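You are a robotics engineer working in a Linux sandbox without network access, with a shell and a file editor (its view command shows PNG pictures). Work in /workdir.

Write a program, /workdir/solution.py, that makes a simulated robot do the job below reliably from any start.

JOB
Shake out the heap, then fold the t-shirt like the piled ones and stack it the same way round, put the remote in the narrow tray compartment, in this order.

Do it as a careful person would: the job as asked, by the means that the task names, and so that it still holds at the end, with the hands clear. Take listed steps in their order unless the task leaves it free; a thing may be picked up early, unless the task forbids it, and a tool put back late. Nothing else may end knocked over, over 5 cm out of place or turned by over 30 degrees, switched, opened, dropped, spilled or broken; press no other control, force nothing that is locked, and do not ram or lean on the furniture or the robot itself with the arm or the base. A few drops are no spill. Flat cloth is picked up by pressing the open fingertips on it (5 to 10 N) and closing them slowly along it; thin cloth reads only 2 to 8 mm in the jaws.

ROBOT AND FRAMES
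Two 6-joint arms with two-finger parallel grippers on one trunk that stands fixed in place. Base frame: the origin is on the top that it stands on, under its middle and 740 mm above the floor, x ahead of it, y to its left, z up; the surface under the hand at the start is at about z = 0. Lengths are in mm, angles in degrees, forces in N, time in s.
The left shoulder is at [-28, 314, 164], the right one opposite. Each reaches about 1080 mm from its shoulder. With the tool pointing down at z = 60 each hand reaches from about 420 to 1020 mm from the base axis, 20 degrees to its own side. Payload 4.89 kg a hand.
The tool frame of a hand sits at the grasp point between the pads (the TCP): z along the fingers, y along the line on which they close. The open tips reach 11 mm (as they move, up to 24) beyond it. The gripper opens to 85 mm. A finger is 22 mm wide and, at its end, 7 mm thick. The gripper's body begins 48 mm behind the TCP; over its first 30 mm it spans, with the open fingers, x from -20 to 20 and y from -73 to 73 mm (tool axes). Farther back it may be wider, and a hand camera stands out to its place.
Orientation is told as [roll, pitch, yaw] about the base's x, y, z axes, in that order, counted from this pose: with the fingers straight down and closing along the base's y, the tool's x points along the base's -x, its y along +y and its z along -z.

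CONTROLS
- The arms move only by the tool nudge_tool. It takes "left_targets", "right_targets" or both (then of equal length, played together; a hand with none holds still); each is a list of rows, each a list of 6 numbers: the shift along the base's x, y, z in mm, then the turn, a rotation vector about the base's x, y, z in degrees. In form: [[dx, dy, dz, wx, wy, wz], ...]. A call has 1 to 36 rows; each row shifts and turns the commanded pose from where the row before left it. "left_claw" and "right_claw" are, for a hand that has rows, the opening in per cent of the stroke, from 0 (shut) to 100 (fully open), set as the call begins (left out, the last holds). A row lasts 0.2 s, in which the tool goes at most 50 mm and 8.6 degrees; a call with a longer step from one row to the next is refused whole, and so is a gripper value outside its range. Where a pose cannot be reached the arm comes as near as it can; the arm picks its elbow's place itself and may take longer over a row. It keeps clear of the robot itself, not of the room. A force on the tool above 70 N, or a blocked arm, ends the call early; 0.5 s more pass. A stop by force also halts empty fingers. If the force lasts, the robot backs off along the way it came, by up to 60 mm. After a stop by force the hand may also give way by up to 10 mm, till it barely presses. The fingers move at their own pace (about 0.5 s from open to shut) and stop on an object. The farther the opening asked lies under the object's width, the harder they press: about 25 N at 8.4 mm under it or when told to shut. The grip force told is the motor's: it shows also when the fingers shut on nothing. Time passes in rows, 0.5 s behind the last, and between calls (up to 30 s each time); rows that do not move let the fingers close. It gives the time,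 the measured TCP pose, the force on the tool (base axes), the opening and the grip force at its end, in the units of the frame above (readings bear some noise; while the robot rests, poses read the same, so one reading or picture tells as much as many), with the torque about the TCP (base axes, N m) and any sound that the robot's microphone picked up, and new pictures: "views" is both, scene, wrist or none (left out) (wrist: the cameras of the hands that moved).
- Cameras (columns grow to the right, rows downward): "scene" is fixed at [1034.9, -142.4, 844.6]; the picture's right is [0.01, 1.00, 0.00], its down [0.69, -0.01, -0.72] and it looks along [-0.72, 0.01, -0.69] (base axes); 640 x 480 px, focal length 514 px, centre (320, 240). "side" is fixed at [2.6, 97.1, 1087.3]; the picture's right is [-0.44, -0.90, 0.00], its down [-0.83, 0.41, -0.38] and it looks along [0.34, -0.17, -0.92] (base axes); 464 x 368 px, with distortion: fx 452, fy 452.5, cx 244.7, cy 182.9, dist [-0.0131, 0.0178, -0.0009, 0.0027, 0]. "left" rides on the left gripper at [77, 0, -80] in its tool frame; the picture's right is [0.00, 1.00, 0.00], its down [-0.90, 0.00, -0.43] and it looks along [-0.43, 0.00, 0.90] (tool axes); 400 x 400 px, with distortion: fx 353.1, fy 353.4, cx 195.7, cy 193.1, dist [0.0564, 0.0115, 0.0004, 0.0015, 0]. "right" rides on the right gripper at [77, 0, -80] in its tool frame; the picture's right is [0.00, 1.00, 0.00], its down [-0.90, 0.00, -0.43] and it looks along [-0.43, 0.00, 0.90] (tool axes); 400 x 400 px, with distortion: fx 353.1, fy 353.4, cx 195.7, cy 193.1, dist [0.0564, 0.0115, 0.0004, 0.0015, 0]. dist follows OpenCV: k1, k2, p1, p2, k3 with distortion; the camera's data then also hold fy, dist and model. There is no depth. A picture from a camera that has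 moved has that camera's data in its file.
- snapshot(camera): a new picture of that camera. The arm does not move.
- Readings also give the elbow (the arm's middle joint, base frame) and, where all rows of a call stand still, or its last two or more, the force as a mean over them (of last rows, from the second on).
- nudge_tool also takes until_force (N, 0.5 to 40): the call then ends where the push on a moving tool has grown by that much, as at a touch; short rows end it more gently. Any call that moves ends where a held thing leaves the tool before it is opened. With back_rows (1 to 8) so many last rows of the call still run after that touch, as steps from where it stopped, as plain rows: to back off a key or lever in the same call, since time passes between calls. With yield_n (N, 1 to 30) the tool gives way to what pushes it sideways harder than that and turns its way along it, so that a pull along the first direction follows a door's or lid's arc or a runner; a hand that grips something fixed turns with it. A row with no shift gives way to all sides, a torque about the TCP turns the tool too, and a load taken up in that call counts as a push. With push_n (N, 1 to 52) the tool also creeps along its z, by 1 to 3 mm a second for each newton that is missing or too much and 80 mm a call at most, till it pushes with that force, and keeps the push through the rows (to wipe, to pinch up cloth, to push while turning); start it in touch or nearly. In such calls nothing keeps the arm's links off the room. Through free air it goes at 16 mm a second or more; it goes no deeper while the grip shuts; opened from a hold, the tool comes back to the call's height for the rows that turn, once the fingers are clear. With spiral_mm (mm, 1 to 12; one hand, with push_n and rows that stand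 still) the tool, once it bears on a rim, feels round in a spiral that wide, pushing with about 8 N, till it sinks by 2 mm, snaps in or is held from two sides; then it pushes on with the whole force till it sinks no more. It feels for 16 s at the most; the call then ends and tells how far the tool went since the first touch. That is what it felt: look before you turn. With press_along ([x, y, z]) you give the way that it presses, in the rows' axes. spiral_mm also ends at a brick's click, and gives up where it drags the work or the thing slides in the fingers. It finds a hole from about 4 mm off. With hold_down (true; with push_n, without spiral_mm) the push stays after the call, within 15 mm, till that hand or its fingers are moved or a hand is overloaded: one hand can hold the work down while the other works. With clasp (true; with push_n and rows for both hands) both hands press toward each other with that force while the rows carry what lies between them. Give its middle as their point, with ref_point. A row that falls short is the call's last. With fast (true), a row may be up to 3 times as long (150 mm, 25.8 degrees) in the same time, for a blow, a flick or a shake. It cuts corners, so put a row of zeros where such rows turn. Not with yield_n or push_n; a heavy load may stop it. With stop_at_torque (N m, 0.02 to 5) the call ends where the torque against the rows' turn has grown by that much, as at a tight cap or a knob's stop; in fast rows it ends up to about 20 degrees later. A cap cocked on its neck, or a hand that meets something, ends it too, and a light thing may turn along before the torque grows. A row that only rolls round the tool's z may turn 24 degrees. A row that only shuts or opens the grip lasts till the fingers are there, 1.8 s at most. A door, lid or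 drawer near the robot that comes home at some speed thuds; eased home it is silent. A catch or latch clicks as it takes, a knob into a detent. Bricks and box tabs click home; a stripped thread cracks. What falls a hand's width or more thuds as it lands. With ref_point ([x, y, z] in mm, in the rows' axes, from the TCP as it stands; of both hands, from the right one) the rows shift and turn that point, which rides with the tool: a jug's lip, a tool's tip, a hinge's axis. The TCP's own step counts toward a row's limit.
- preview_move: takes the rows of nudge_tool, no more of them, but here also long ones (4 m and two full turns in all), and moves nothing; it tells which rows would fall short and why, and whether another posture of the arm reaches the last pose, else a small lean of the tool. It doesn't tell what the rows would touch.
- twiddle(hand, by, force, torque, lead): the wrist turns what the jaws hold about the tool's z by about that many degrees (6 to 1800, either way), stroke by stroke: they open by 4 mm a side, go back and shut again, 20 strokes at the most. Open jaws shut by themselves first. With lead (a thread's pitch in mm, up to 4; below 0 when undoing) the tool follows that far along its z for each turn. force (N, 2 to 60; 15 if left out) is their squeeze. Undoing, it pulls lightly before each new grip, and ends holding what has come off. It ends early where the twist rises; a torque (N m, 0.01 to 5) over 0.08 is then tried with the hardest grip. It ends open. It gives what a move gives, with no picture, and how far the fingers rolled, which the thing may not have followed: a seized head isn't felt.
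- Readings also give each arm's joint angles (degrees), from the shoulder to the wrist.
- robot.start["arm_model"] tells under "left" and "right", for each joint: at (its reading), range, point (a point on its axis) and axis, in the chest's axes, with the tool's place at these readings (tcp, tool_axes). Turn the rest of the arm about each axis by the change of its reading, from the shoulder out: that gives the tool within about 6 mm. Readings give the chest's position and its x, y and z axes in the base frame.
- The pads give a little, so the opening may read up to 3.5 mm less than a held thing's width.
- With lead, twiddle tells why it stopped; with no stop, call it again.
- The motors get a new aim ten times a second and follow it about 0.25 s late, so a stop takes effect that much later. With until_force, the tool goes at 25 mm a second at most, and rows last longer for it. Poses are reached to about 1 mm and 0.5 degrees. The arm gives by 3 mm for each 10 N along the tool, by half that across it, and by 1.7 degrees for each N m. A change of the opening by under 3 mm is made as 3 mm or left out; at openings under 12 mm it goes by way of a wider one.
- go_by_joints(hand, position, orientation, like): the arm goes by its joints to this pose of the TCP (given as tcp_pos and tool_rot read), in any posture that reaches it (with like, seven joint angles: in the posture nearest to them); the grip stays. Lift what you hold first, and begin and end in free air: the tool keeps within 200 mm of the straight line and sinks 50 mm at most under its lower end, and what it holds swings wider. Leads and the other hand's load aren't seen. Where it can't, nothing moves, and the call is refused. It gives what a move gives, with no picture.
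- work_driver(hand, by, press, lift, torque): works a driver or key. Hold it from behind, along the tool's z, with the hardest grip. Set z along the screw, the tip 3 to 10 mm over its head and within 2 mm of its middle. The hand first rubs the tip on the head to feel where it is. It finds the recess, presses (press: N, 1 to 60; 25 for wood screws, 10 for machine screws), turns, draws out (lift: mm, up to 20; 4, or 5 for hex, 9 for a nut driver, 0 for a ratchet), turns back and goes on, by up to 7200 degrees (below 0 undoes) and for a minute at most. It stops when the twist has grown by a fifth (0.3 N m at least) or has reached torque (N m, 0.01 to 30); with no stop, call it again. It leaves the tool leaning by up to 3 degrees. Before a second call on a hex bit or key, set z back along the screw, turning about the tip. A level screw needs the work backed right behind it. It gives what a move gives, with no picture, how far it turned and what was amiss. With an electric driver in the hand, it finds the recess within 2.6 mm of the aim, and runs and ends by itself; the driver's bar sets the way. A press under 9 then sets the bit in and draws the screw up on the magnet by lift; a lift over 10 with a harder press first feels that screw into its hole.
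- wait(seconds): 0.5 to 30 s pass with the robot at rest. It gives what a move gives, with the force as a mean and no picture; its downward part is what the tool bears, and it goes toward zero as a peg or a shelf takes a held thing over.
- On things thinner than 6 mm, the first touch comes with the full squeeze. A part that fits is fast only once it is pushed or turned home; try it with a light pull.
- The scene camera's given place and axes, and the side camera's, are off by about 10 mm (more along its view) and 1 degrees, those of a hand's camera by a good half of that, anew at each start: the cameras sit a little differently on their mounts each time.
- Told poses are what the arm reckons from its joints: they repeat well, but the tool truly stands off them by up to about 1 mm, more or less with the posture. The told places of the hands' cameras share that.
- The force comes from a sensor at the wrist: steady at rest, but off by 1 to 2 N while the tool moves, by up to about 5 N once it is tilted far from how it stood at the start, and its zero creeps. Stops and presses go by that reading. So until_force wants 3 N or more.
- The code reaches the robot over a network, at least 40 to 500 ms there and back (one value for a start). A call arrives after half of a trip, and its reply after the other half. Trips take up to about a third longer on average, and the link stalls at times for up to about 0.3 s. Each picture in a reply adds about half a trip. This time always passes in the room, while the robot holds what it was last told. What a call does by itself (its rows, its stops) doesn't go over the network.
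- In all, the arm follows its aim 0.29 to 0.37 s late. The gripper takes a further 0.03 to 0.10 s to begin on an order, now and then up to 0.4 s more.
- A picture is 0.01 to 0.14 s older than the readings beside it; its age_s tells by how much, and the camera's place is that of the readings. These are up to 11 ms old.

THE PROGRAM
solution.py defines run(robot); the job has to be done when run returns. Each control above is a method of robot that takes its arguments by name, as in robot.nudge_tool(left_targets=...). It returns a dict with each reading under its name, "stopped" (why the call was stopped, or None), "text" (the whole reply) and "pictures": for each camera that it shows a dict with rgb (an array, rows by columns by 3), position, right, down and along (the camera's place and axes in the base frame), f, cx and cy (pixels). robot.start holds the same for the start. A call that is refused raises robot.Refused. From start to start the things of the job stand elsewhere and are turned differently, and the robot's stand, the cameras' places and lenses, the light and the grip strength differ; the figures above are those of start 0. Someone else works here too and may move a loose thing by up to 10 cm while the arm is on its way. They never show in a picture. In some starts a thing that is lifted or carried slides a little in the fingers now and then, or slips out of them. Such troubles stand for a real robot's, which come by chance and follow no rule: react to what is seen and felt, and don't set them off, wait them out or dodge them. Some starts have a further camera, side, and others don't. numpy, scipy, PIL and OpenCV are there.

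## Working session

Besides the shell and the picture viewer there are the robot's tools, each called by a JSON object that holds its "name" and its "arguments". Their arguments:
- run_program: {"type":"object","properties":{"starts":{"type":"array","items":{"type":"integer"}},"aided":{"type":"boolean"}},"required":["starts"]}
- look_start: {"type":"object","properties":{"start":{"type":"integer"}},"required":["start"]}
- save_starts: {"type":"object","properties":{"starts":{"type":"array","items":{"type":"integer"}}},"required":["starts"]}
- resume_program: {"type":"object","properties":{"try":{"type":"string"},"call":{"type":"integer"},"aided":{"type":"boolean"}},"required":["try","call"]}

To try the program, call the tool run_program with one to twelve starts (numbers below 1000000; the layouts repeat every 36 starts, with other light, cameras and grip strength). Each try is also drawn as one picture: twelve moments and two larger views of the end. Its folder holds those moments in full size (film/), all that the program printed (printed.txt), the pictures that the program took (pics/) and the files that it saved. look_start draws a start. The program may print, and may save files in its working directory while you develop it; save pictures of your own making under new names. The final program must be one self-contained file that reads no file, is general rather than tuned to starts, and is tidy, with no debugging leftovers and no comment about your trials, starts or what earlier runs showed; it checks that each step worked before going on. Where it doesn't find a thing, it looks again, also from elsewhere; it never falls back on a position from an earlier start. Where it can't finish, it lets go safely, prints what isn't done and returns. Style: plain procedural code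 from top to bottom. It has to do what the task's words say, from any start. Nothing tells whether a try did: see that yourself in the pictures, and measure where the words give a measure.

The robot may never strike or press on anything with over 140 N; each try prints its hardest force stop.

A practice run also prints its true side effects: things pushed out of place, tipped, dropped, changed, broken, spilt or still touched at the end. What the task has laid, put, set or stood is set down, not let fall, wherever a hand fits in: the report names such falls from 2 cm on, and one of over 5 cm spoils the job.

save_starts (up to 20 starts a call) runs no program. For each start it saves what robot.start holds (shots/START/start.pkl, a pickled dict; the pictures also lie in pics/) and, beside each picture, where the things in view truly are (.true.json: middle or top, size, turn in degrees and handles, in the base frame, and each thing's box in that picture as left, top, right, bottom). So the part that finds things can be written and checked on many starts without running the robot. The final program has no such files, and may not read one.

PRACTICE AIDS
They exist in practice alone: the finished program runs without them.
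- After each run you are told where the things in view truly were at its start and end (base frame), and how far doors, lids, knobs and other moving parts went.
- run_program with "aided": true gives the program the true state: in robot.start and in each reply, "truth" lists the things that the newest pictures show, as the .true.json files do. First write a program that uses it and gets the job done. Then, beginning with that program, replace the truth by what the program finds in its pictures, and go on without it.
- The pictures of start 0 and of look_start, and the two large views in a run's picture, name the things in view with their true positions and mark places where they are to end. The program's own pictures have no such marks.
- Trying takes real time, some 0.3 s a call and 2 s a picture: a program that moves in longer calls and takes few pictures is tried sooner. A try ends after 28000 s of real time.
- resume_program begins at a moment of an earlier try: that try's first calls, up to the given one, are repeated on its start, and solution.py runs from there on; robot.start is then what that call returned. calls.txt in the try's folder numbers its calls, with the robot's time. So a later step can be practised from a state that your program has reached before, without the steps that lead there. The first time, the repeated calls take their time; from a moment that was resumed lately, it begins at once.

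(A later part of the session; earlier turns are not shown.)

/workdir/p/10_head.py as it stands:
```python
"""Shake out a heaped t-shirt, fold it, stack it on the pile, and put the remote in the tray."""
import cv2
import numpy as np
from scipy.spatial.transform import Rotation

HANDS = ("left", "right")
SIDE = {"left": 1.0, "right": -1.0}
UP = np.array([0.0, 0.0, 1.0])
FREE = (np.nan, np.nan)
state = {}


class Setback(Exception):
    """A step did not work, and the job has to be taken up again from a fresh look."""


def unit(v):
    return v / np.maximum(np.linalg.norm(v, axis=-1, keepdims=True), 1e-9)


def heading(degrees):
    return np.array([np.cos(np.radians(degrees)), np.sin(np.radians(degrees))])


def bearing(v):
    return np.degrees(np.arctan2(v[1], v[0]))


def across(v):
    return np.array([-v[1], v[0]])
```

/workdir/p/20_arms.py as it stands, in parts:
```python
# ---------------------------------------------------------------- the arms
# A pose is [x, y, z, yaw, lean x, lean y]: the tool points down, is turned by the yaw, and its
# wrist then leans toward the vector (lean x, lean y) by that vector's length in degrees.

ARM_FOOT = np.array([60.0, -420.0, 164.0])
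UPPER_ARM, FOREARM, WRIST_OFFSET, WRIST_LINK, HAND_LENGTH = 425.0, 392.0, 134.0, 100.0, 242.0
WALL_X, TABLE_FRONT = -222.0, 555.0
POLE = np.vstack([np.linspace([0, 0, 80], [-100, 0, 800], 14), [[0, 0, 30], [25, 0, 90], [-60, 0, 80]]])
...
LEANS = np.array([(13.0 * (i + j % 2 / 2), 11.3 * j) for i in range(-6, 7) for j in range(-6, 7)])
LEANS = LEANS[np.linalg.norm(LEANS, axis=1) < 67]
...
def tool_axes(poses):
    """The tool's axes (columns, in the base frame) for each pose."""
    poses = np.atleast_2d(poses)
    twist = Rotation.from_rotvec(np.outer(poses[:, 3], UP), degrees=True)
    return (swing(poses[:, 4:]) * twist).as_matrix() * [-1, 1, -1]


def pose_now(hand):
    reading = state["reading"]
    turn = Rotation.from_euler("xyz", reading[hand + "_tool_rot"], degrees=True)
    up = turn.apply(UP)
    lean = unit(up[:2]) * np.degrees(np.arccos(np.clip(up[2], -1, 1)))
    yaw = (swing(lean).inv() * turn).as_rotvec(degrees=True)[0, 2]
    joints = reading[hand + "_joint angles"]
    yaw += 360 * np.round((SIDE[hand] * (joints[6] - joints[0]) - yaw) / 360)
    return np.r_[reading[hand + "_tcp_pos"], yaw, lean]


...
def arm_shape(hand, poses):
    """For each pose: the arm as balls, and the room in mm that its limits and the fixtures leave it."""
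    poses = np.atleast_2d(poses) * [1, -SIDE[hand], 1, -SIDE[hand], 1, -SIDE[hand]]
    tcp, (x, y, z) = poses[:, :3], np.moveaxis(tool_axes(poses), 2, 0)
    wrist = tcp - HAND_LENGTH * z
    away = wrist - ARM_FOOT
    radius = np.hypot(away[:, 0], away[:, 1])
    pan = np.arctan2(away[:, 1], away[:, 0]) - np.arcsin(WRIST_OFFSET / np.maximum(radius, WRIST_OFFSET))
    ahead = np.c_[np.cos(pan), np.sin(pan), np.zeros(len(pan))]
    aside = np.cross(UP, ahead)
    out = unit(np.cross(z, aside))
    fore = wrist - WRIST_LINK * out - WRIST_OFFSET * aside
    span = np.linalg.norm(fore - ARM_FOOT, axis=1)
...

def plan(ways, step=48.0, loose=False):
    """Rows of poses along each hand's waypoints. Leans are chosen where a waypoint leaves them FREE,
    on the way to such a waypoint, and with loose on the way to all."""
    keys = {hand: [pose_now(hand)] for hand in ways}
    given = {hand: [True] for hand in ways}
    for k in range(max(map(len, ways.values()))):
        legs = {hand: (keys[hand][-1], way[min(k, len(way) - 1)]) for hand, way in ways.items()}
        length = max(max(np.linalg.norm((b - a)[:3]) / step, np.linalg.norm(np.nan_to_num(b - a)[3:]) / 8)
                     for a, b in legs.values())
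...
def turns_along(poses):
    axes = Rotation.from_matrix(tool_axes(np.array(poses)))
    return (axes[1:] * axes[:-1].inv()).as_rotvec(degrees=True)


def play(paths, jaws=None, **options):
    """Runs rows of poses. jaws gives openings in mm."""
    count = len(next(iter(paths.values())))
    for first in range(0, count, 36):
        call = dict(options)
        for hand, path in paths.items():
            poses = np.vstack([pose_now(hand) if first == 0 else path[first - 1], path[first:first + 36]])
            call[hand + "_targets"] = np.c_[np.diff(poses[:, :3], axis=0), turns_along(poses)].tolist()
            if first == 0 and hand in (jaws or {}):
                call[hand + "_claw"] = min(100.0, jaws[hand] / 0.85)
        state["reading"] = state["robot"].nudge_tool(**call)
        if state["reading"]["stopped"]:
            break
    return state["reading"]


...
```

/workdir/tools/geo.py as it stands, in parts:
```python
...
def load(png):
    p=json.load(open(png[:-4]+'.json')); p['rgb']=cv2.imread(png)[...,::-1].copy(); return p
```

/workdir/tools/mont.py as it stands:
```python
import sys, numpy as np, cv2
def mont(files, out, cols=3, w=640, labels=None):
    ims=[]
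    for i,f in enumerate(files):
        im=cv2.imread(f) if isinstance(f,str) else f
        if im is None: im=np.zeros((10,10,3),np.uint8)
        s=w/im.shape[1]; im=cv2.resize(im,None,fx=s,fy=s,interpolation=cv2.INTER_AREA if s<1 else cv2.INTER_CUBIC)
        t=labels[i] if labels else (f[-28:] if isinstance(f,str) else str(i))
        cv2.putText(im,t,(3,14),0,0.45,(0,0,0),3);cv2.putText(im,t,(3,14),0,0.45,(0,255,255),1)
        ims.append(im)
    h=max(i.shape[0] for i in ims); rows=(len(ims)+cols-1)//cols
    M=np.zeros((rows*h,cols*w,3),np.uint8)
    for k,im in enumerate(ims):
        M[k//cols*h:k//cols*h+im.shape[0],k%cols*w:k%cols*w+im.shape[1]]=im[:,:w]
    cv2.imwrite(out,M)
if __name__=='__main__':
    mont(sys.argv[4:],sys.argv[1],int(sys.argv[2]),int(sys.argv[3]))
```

View /workdir/viz/a.png

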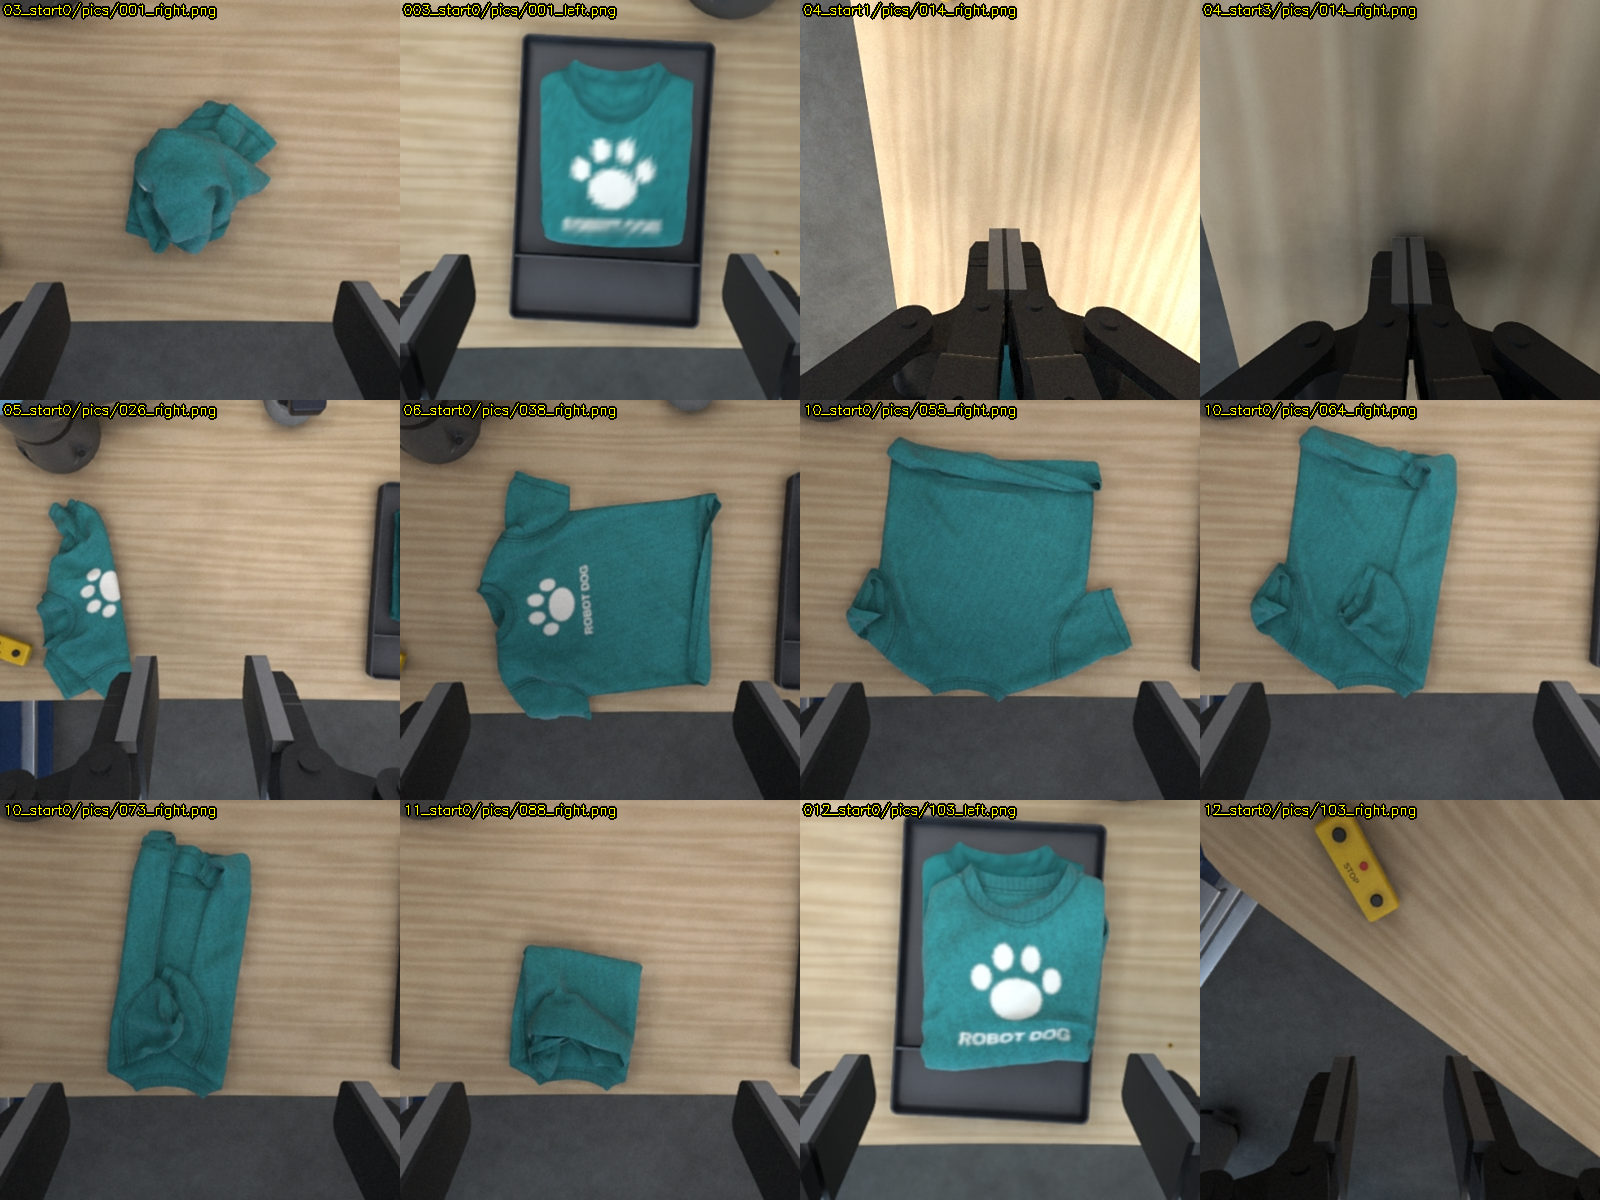

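```bash
cd /workdir && python3 tools/mont.py viz/a.png 6 330 $(ls runs/003_start0/pics/*scene.png | tail -n +2 | tail -8) $(ls runs/004_start1/pics/*scene.png | tail -n +2 | tail -5) $(ls runs/004_start3/pics/*scene.png | tail -n +2| tail -5) $(ls runs/005_start0/pics/*scene.png | tail -6) $(ls runs/006_start0/pics/*scene.png | tail -6); for r in 004_start1 004_start3 004_start4 005_start0 006_start0; do echo == $r; grep -E "own|^[a-z]+ \|" runs/$r/printed.txt | sed -E 's/ r=\[[^]]*\]//g; s/F=\[[^]]*\]//g' | cut -c1-170; done
```

```text
== 004_start1
shut | t=10.5 wall=67 | l p=[420.3, 149.5, 300.1]  o=85.2 g=0 | r p=[352.8, -185.8, 84.6]  o=6.4 g=16
up | t=13.0 wall=93 | l p=[420.3, 149.5, 300.1]  o=85.2 g=0 | r p=[419.9, -60.2, 380.4]  o=6.4 g=15
   own [[390, -84, 183], [398, -45, 255], [513, -119, 141], [358, -77, 99]] neck [427.0, -27.0, 125.0] open 0.13 top 382.0 ctr [414.0, -55.0, 243.0]
trail | t=16.2 wall=120 | l p=[420.3, 149.4, 300.1]  o=85.2 g=0 | r p=[399.8, -329.7, 109.2]  o=6.4 g=15
   own [[388, -240, 14], [378, -253, 33], [540, -187, 1], [365, -197, 1]] neck [396.0, -119.0, 5.0] open 0.3 top 113.0 ctr [395.0, -244.0, 32.0]
touch | t=20.7 wall=162 | l p=[365.5, -212.2, 28.4]  o=45.6 g=1 | r p=[399.8, -329.1, 109.7]  o=6.4 g=16
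shut | t=23.3 wall=196 | l p=[365.6, -212.0, 31.2]  o=10.0 g=28 | r p=[399.5, -328.8, 109.4]  o=6.4 g=16
   own [[444, -219, 428], [491, -225, 374], [458, -138, 267], [440, -170, 443]] neck [460.0, -108.0, 432.0] open 0.13 top 483.0 ctr [439.0, -196.0, 385.0]
   own [[430, -318, 329], [477, -328, 275], [456, -242, 169], [426, -268, 344]] neck [446.0, -207.0, 333.0] open 0.14 top 384.0 ctr [425.0, -298.0, 286.0]
touch | t=35.2 wall=323 | l p=[425.6, -285.0, 373.8]  o=10.0 g=28 | r p=[437.6, -388.3, 226.2]  o=44.8 g=0
shut | t=36.9 wall=336 | l p=[425.6, -285.0, 373.8]  o=10.0 g=28 | r p=[437.5, -388.3, 219.7]  o=0.0 g=16
diag | t=39.4 wall=355 | l p=[480.1, -18.5, 420.1]  o=10.0 g=28 | r p=[479.8, -321.2, 420.2]  o=0.0 g=16
   own [[484, -52, 376], [531, -68, 321], [511, 21, 216], [480, -2, 390]] neck [500.0, 60.0, 380.0] open 0.14 top 430.0 ctr [479.0, -34.0, 333.0]
taut | t=42.0 wall=377 | l p=[480.3, 21.4, 420.2]  o=10.0 g=27 | r p=[480.1, -362.0, 420.2]  o=0.0 g=16
   own [[485, -11, 376], [534, -21, 320], [507, 63, 215], [481, 38, 390]] neck [500.0, 99.0, 379.0] open 0.13 top 430.0 ctr [481.0, 9.0, 333.0]
== 004_start3
shut | t=6.7 wall=36 | l p=[420.3, 149.9, 299.9]  o=85.2 g=0 | r p=[348.3, -181.0, 84.5]  o=4.8 g=23
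up | t=9.2 wall=63 | l p=[420.3, 149.9, 299.9]  o=85.2 g=0 | r p=[419.8, -60.1, 380.3]  o=4.8 g=23
   own [[456, -28, 136], [443, -64, 171], [431, -103, 210], [329, -62, 180]] neck [424.0, -70.0, 318.0] open 0.16 top 398.0 ctr [422.0, -55.0, 275.0]
trail | t=12.7 wall=95 | l p=[420.3, 149.9, 299.9]  o=85.2 g=0 | r p=[399.9, -330.4, 109.8]  o=4.8 g=23
   own [[446, -149, 8], [441, -193, 2], [424, -268, 1], [330, -194, 1]] neck [404.0, -334.0, 42.0] open 0.26 top 130.0 ctr [405.0, -271.0, 38.0]
touch | t=17.3 wall=129 | l p=[446.9, -164.4, 24.6]  o=45.6 g=0 | r p=[400.1, -330.0, 110.0]  o=4.8 g=23
shut | t=19.8 wall=154 | l p=[447.0, -163.8, 26.7]  o=6.5 g=18 | r p=[400.1, -330.0, 110.0]  o=4.8 g=23
   own [[442, -166, 455], [462, -153, 227], [480, -277, 36], [401, -181, 197]] neck [413.0, -201.0, 107.0] open 0.12 top 478.0 ctr [444.0, -220.0, 250.0]
   own [[441, -168, 455], [467, -151, 227], [477, -277, 35], [401, -179, 197]] neck [414.0, -197.0, 106.0] open 0.11 top 478.0 ctr [443.0, -221.0, 250.0]
touch | t=32.8 wall=253 | l p=[440.0, -188.5, 471.7]  o=6.5 g=18 | r p=[477.2, -262.2, 22.0]  o=44.9 g=0
shut | t=34.7 wall=265 | l p=[439.9, -188.5, 471.8]  o=6.5 g=19 | r p=[476.8, -262.1, 24.2]  o=0.0 g=18
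diag | t=37.7 wall=284 | l p=[479.9, 97.1, 419.7]  o=6.5 g=18 | r p=[479.7, -436.9, 417.8]  o=0.0 g=19
   own [[481, 118, 403], [501, 139, 176], [512, 16, 1], [443, 124, 149]] neck [461.0, 114.0, 56.0] open 0.11 top 426.0 ctr [485.0, 77.0, 198.0]
taut | t=40.4 wall=300 | l p=[479.8, 137.0, 419.9]  o=6.5 g=19 | r p=[479.6, -476.6, 417.4]  o=0.0 g=18
   own [[481, 158, 403], [502, 164, 171], [513, 45, 1], [438, 145, 146]] neck [455.0, 129.0, 54.0] open 0.11 top 426.0 ctr [483.0, 106.0, 198.0]
== 004_start4
shut | t=6.1 wall=31 | l p=[420.1, 150.1, 299.5]  o=85.1 g=0 | r p=[354.6, -208.3, 85.3]  o=4.8 g=17
up | t=8.6 wall=57 | l p=[420.1, 150.1, 299.5]  o=85.1 g=0 | r p=[421.0, -60.1, 379.6]  o=4.8 g=17
   own [[465, -115, 64], [469, -89, 78], [394, -34, 189], [517, -60, 180]] neck [414.0, -46.0, 308.0] open 0.12 top 398.0 ctr [441.0, -66.0, 241.0]
trail | t=11.7 wall=84 | l p=[420.1, 150.1, 299.5]  o=85.1 g=0 | r p=[398.9, -329.8, 109.5]  o=4.8 g=17
   own [[450, -140, 2], [455, -124, 2], [366, -195, 14], [526, -213, 14]] neck [391.0, -299.0, 47.0] open 0.28 top 128.0 ctr [423.0, -253.0, 34.0]
touch | t=16.0 wall=118 | l p=[449.1, -155.4, 27.5]  o=45.6 g=1 | r p=[399.1, -329.5, 109.7]  o=4.8 g=18
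shut | t=18.6 wall=144 | l p=[449.8, -155.2, 29.1]  o=6.4 g=22 | r p=[399.1, -329.5, 109.7]  o=4.8 g=18
   own [[442, -161, 447], [443, -147, 449], [388, -198, 232], [498, -191, 172]] neck [476.0, -258.0, 110.0] open 0.12 top 473.0 ctr [440.0, -218.0, 295.0]
   own [[439, -169, 441], [440, -155, 444], [381, -207, 228], [492, -203, 165]] neck [469.0, -268.0, 105.0] open 0.12 top 468.0 ctr [435.0, -227.0, 290.0]
touch | t=31.4 wall=252 | l p=[438.3, -194.3, 468.3]  o=6.4 g=22 | r p=[491.8, -187.3, 21.9]  o=45.1 g=0
shut | t=32.7 wall=263 | l p=[438.3, -194.3, 468.3]  o=6.4 g=22 | r p=[491.7, -187.5, 24.1]  o=0.0 g=21
diag | t=35.6 wall=283 | l p=[480.0, 28.9, 421.0]  o=6.4 g=22 | r p=[479.3, -369.0, 419.8]  o=0.0 g=22
   own [[481, 54, 394], [481, 68, 397], [414, -15, 152], [532, 70, 119]] neck [506.0, 30.0, 43.0] open 0.1 top 420.0 ctr [481.0, 18.0, 233.0]
taut | t=38.2 wall=299 | l p=[480.3, 68.5, 420.8]  o=6.4 g=22 | r p=[479.5, -409.0, 420.0]  o=0.0 g=21
   own [[481, 94, 394], [482, 107, 396], [410, 11, 154], [530, 86, 113]] neck [501.0, 40.0, 41.0] open 0.11 top 420.0 ctr [479.0, 47.0, 233.0]
== 005_start0
begin | t=30.5 wall=0 | l p=[439.8, -188.8, 475.0]  o=4.4 g=3 | r p=[429.8, -449.8, 300.3]  o=69.9 g=0
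   own [[439, -205, 123], [429, -191, 2], [474, -209, 1], [441, -175, 458]] neck [449.0, -145.0, 234.0] open 0.14 top 466.0 ctr [447.0, -215.0, 197.0]
trail | t=33.1 wall=14 | l p=[280.2, 20.6, 260.0]  o=4.4 g=3 | r p=[429.8, -449.7, 300.3]  o=69.9 g=0
   own [[370, -118, 11], [425, -187, 2], [472, -209, 1], [282, 35, 243]] neck [331.0, -34.0, 19.0] open 0.31 top 252.0 ctr [367.0, -122.0, 61.0]
touch | t=37.0 wall=35 | l p=[280.2, 20.5, 259.8]  o=4.4 g=2 | r p=[460.8, -199.3, 26.9]  o=40.5 g=1
shut | t=39.3 wall=52 | l p=[280.2, 20.5, 259.8]  o=4.4 g=2 | r p=[461.2, -199.2, 28.3]  o=4.4 g=25
up | t=42.1 wall=80 | l p=[450.4, 49.4, 429.9]  o=4.4 g=3 | r p=[449.0, -369.6, 427.2]  o=4.0 g=25
   own [[454, -124, 133], [446, -405, 197], [450, -384, 406], [452, 63, 413]] neck [462.0, -170.0, 294.0] open 0.15 top 421.0 ctr [450.0, -214.0, 331.0]
taut | t=43.6 wall=91 | l p=[450.7, 59.9, 429.1]  o=0.0 g=21 | r p=[449.0, -380.3, 427.1]  o=4.0 g=24
   own [[436, -572, 106], [462, -499, 243], [450, -395, 406], [490, -504, 39]] neck [513.0, -486.0, 238.0] open 0.13 top 416.0 ctr [457.0, -441.0, 245.0]
over | t=46.8 wall=116 | l p=[599.3, 54.9, 80.7]  o=0.0 g=20 | r p=[600.8, -375.4, 80.6]  o=4.0 g=24
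   own [[611, -391, -309], [593, -419, -148], [602, -390, 59], [565, -298, -337]] neck [677.0, -382.0, -156.0] open 0.1 top 70.0 ctr [599.0, -362.0, -122.0]
dragged | t=49.4 wall=141 | l p=[230.1, 55.2, 49.6]  o=0.0 g=20 | r p=[229.5, -375.1, 50.3]  o=4.0 g=25
   own [[552, -414, 2], [383, -440, 5], [215, -390, 35], [583, -289, -13]] neck [399.0, -455.0, 13.0] open 0.32 top 44.0 ctr [372.0, -369.0, 14.0]
end | t=54.5 wall=160 | l p=[420.1, 299.9, 351.0]  o=30.0 g=0 | r p=[380.2, -170.1, 559.9]  o=30.0 g=0
   own [[552, -414, 2], [383, -440, 5], [196, -389, 19], [582, -289, -16]] neck [399.0, -455.0, 12.0] open 0.33 top 42.0 ctr [372.0, -369.0, 12.0]
== 006_start0
begin | t=42.1 wall=0 | l p=[450.3, 49.2, 430.0]  o=4.4 g=3 | r p=[449.3, -369.5, 427.5]  o=4.0 g=25
   own [[454, -124, 133], [446, -405, 197], [450, -384, 406], [452, 63, 413]] neck [462.0, -170.0, 294.0] open 0.15 top 421.0 ctr [450.0, -214.0, 331.0]
laid | t=45.1 wall=19 | l p=[299.9, 20.5, 59.5]  o=4.4 g=3 | r p=[299.6, -385.9, 60.0]  o=4.0 g=25
   own [[494, -146, 2], [454, -446, 8], [289, -401, 41], [292, 34, 44]] neck [387.0, -198.0, 7.0] open 0.53 top 53.0 ctr [343.0, -237.0, 15.0]
look | t=49.4 wall=31 | l p=[419.7, 200.1, 300.1]  o=30.4 g=0 | r p=[419.8, -199.9, 450.4]  o=30.0 g=0
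   own [[494, -146, 2], [454, -446, 8], [268, -405, 12], [271, 25, 11]] neck [387.0, -200.0, 6.0] open 0.58 top 34.0 ctr [336.0, -239.0, 8.0]
touch | t=55.7 wall=56 | l p=[479.2, -159.8, 26.0]  o=36.5 g=0 | r p=[443.3, -429.0, 24.9]  o=35.9 g=0
shut | t=61.5 wall=95 | l p=[479.4, -160.3, 27.4]  o=6.5 g=7 | r p=[443.3, -429.5, 26.1]  o=4.0 g=5
up | t=64.3 wall=117 | l p=[419.9, 6.2, 418.6]  o=4.8 g=25 | r p=[419.2, -264.8, 417.9]  o=3.6 g=5
   own [[420, 21, 391], [420, -276, 403], [453, -286, 77], [445, 60, 94]] neck [407.0, -81.0, 20.0] open 0.14 top 414.0 ctr [417.0, -106.0, 209.0]
taut | t=66.1 wall=128 | l p=[420.3, 20.5, 418.8]  o=4.8 g=25 | r p=[420.0, -280.5, 418.8]  o=3.6 g=5
   own [[421, 35, 392], [421, -292, 404], [422, -298, 85], [443, 38, 89]] neck [403.0, -83.0, 25.0] open 0.12 top 414.0 ctr [417.0, -104.0, 214.0]
start | t=69.5 wall=149 | l p=[531.7, -291.9, 389.6]  o=4.8 g=25 | r p=[247.1, -368.6, 389.7]  o=3.6 g=5
   own [[550, -309, 369], [230, -377, 388], [222, -392, 69], [536, -354, 66]] neck [420.0, -335.0, 6.0] open 0.13 top 392.0 ctr [407.0, -345.0, 195.0]
down | t=72.9 wall=172 | l p=[479.7, 30.6, 29.0]  o=4.8 g=24 | r p=[181.4, 29.2, 27.6]  o=3.6 g=5
   own [[495, 12, 7], [168, 20, 16], [164, -290, 7], [561, -242, -53]] neck [394.0, -331.0, 2.0] open 0.82 top 28.0 ctr [363.0, -159.0, 5.0]
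end | t=78.9 wall=190 | l p=[449.8, 249.1, 349.1]  o=24.9 g=0 | r p=[379.9, -159.9, 499.2]  o=85.1 g=0
   own [[492, 9, 7], [192, 33, 21], [163, -286, 7], [575, -243, -52]] neck [394.0, -332.0, 2.0] open 0.83 top 27.0 ctr [366.0, -158.0, 5.0]
```

View /workdir/viz/a.png

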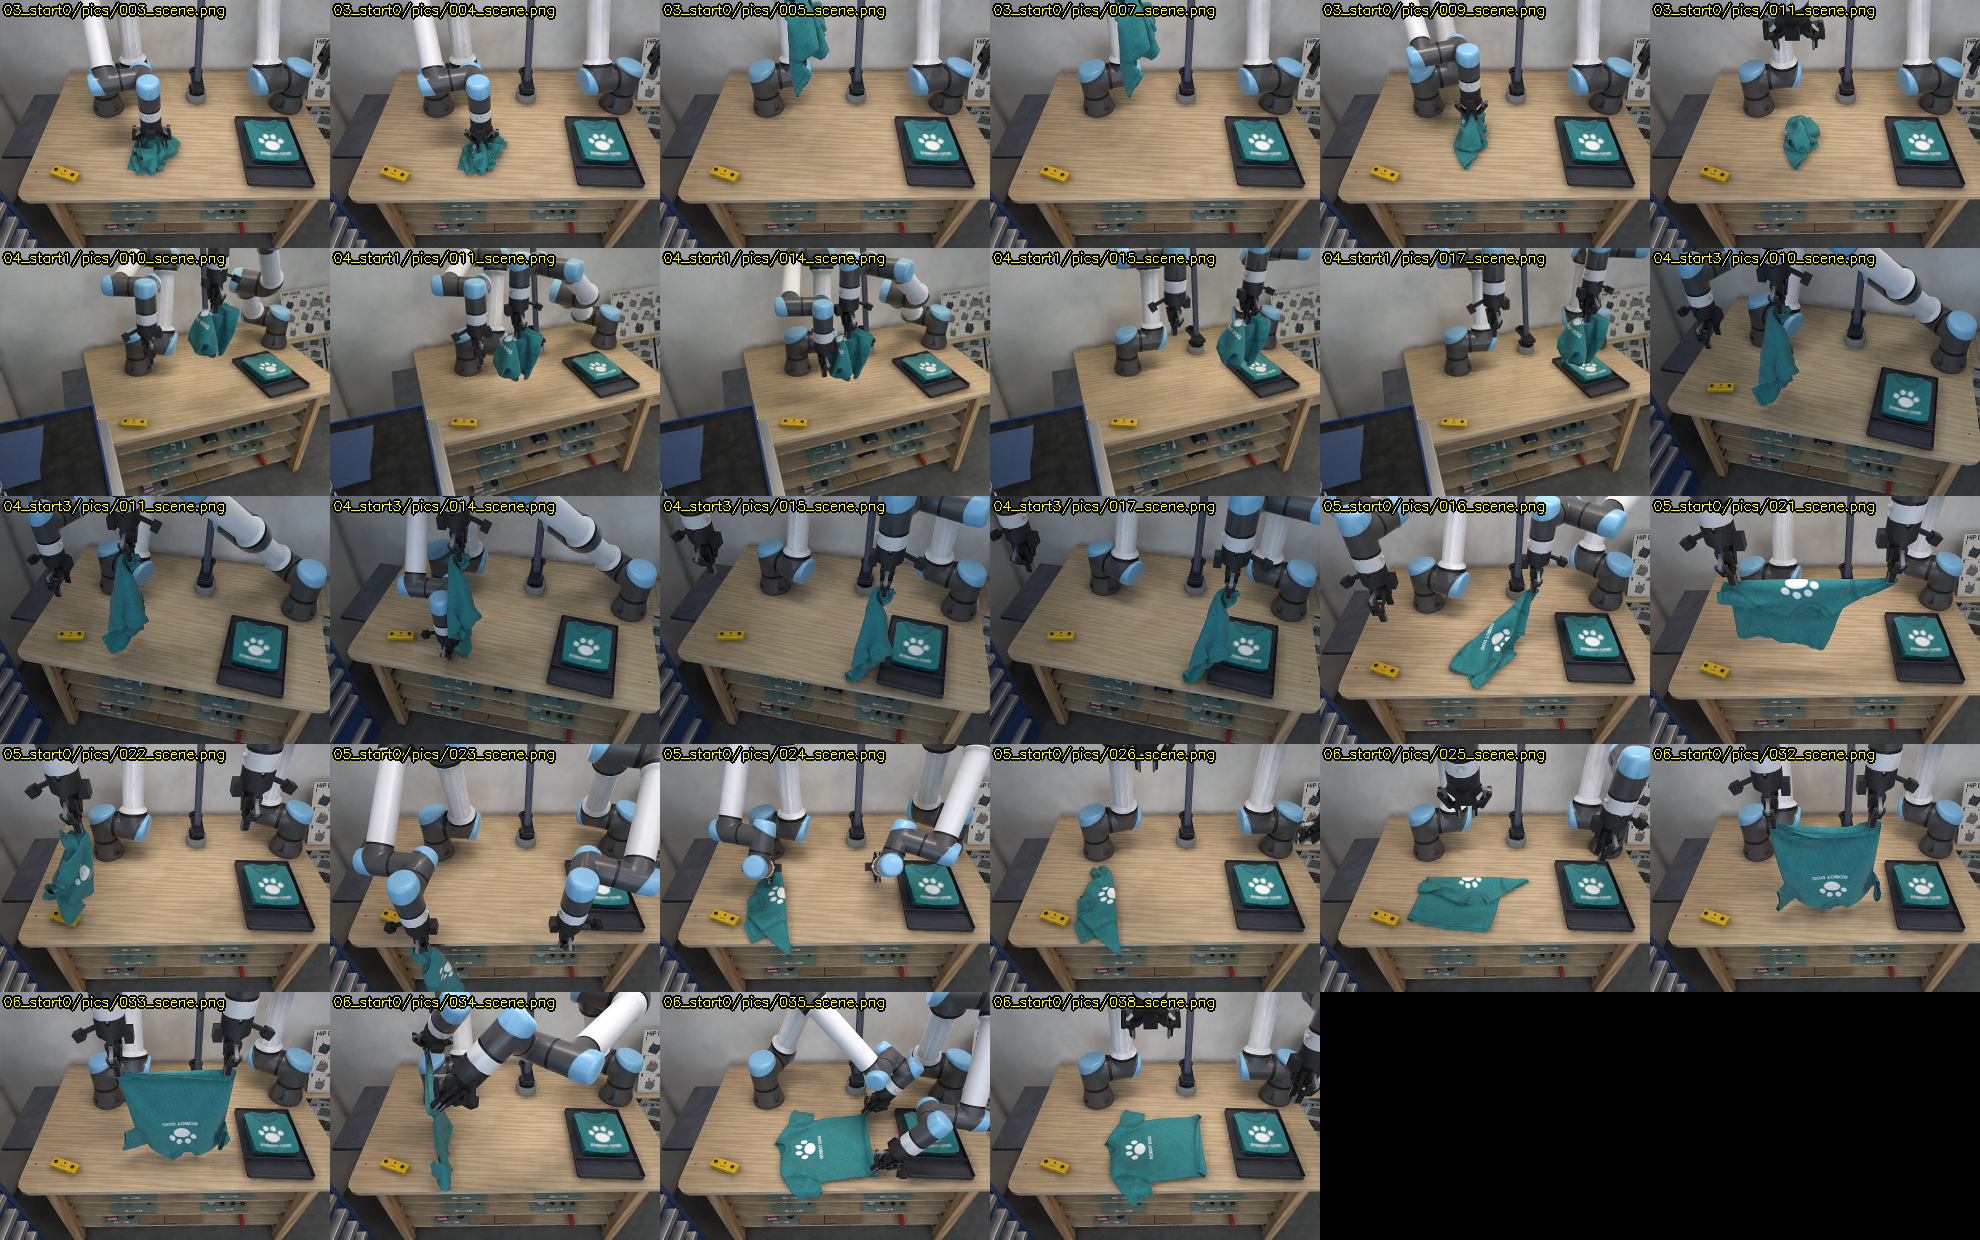

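```bash
cd /workdir && cp -r p p_old && python3 - <<'E'
import re
s=open('p/20_arms.py').read()
s=s.replace('''# A pose is [x, y, z, yaw, lean x, lean y]: the tool points down, is turned by the yaw, and its
# wrist then leans toward the vector (lean x, lean y) by that vector's length in degrees.
''','''# A pose is [x, y, z, yaw, lean x, lean y] of the shut fingertips: the tool points down, is turned by
# the yaw, and its wrist then leans toward the vector (lean x, lean y) by that length in degrees.
''')
s=s.replace("WALL_X, TABLE_FRONT = -222.0, 555.0","TIP_LENGTH = 24.0\nWALL_X, TABLE_FRONT = -222.0, 555.0")
s=s.replace('return np.r_[reading[hand + "_tcp_pos"], yaw, lean]','return np.r_[reading[hand + "_tcp_pos"] - TIP_LENGTH * up, yaw, lean]')
s=s.replace('''    tcp, (x, y, z) = poses[:, :3], np.moveaxis(tool_axes(poses), 2, 0)
''','''    x, y, z = np.moveaxis(tool_axes(poses), 2, 0)
    tcp = poses[:, :3] - TIP_LENGTH * z
''')
s=s.replace("step=48.0","step=45.5")
s=s.replace('''            call[hand + "_targets"] = np.c_[np.diff(poses[:, :3], axis=0), turns_along(poses)].tolist()
''','''            tcp = poses[:, :3] - TIP_LENGTH * tool_axes(poses)[:, :, 2]
            call[hand + "_targets"] = np.c_[np.diff(tcp, axis=0), turns_along(poses)].tolist()
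''')
open('p/20_arms.py','w').write(s)
E
cat > /tmp/m.py <<'E'
import numpy as np
M={}; exec(open('/workdir/p/10_head.py').read()+open('/workdir/p/20_arms.py').read(),M); globals().update(M)
for hand in ('right','left'):
  for maxlean in (36,67):
    print(hand,maxlean,'      ',*['%4d'%y for y in range(-520,121,40)])
    L=LEANS[np.linalg.norm(LEANS,axis=1)<maxlean]
    for x in (140,160,180,200,230,260,300,400,500):
        row=[]
        for y in range(-520,121,40):
            P=np.c_[np.tile([x,y,5,0],(len(L),1)),L]
            row.append(arm_shape(hand,P)[1].max())
        print('   x=%3d       '%x,*['%4d'%r for r in row])
E
python3 /tmp/m.py
python3 - <<'E'
import json,numpy as np
for s in range(36):
    d=json.load(open(f'/workdir/shots/{s}/pics/000_scene.true.json')); T=d if isinstance(d,list) else d['things']
    tr=[t for t in T if 'show tray' in t['name']][0]; r=[t for t in T if t['name']=='remote']
    def corners(t):
        a=np.radians(t['yaw']); e=np.array([np.cos(a),np.sin(a)]); f=np.array([-e[1],e[0]])
        return np.array([np.array(t['centre'][:2])+i*e*t['size'][0]/2+j*f*t['size'][1]/2 for i in(-1,1) for j in(-1,1)])
    c=corners(tr); c=c[np.argsort(c[:,1])[:2]]; c=c[np.argsort(c[:,0])]
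    rc=corners(r[0]) if r else np.zeros((1,2))
    print(s,c.round().astype(int).tolist(),'remote',rc[:,0].min().round(),rc[:,1].max().round(),end=' | ' if s%2==0 else '\n')
E
```

```text
right 36        -520 -480 -440 -400 -360 -320 -280 -240 -200 -160 -120  -80  -40    0   40   80  120
   x=140          49   26   -3  -25    0   39   73   74   85   86   87   85   74   71   74   85   91
   x=160          64   39    8  -12    8   42   74   81   85   89   86   84   78   74   78   85   91
   x=180          74   50   24    5   19   52   74   82   85   89   88   86   85   82   85   87   91
   x=200          74   64   40   25   36   64   74   85   85   90   89   86   85   85   85   91   95
   x=230          82   74   66   56   64   74   82   85   85   88   90   89   88   89   91   95   95
   x=260          82   80   74   74   74   80   82   85   85   87   89   91   90   91   92   93   94
   x=300          90   83   84   83   81   80   81   83   85   85   87   89   91   91   91   92   93
   x=400          82   89   86   85   84   82   80   81   83   84   85   85   87   88   90   91   91
   x=500          45   73   82   82   82   80   79   80   81   82   84   85   85   86   87   88   89
right 67        -520 -480 -440 -400 -360 -320 -280 -240 -200 -160 -120  -80  -40    0   40   80  120
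   x=140          55   37   29   29   37   54   73   74   85   86   87   85   74   71   74   85   91
   x=160          65   49   44   41   49   59   74   81   85   89   86   84   78   74   78   85   91
   x=180          74   60   54   49   52   60   74   82   85   89   88   86   85   82   85   87   91
   x=200          74   66   60   57   60   68   74   85   85   90   89   86   85   85   85   91   95
   x=230          82   74   68   68   68   74   82   85   85   88   90   89   88   89   91   95   95
   x=260          82   80   74   74   74   80   82   85   85   87   89   91   90   91   92   93   94
   x=300          90   83   84   83   81   80   81   83   85   85   87   89   91   91   91   92   93
   x=400          82   89   86   85   84   82   80   81   83   84   85   85   87   88   90   91   91
   x=500          51   73   82   82   82   80   79   80   81   82   84   85   85   86   87   88   89
left 36        -520 -480 -440 -400 -360 -320 -280 -240 -200 -160 -120  -80  -40    0   40   80  120
   x=140          22   31   37   48   61   74   82   89   94   91   91   85   74   71   74   85   87
   x=160          29   39   46   55   68   74   82   90   93   93   91   85   78   74   78   84   86
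   x=180          38   48   54   64   74   74   82   91   93   95   91   87   85   82   85   86   88
   x=200          46   53   64   72   74   77   85   91   93   95   95   91   85   85   85   86   89
   x=230          60   67   74   74   74   83   85   91   94   95   95   95   91   89   88   89   90
   x=260          52   74   74   75   82   85   87   91   95   95   94   93   92   91   90   91   89
   x=300          65   74   85   85   85   87   91   91   95   94   93   92   91   91   91   89   87
   x=400          74   85   85   91   92   94   93   93   92   91   91   91   90   88   87   85   85
   x=500          41   74   82   87   91   92   91   91   91   90   89   88   87   86   85   85   84
left 67        -520 -480 -440 -400 -360 -320 -280 -240 -200 -160 -120  -80  -40    0   40   80  120
   x=140          41   53   57   60   61   74   82   89   94   91   91   85   74   71   74   85   87
   x=160          51   58   60   60   68   74   82   90   93   93   91   85   78   74   78   84   86
   x=180          60   60   60   66   74   74   82   91   93   95   91   87   85   82   85   86   88
   x=200          57   60   64   72   74   77   85   91   93   95   95   91   85   85   85   86   89
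   x=230          60   67   74   74   74   83   85   91   94   95   95   95   91   89   88   89   90
   x=260          68   74   74   75   82   85   87   91   95   95   94   93   92   91   90   91   89
   x=300          68   74   85   85   85   87   91   91   95   94   93   92   91   91   91   89   87
   x=400          74   85   85   91   92   94   93   93   92   91   91   91   90   88   87   85   85
   x=500          51   74   82   87   91   92   91   91   91   90   89   88   87   86   85   85   84
0 [[158, 157], [508, 139]] remote 409.0 -471.0 | 1 [[159, 86], [509, 104]] remote 433.0 -479.0Traceback (most recent call last):
  File "<stdin>", line 4, in <module>
IndexError: list index out of range
```

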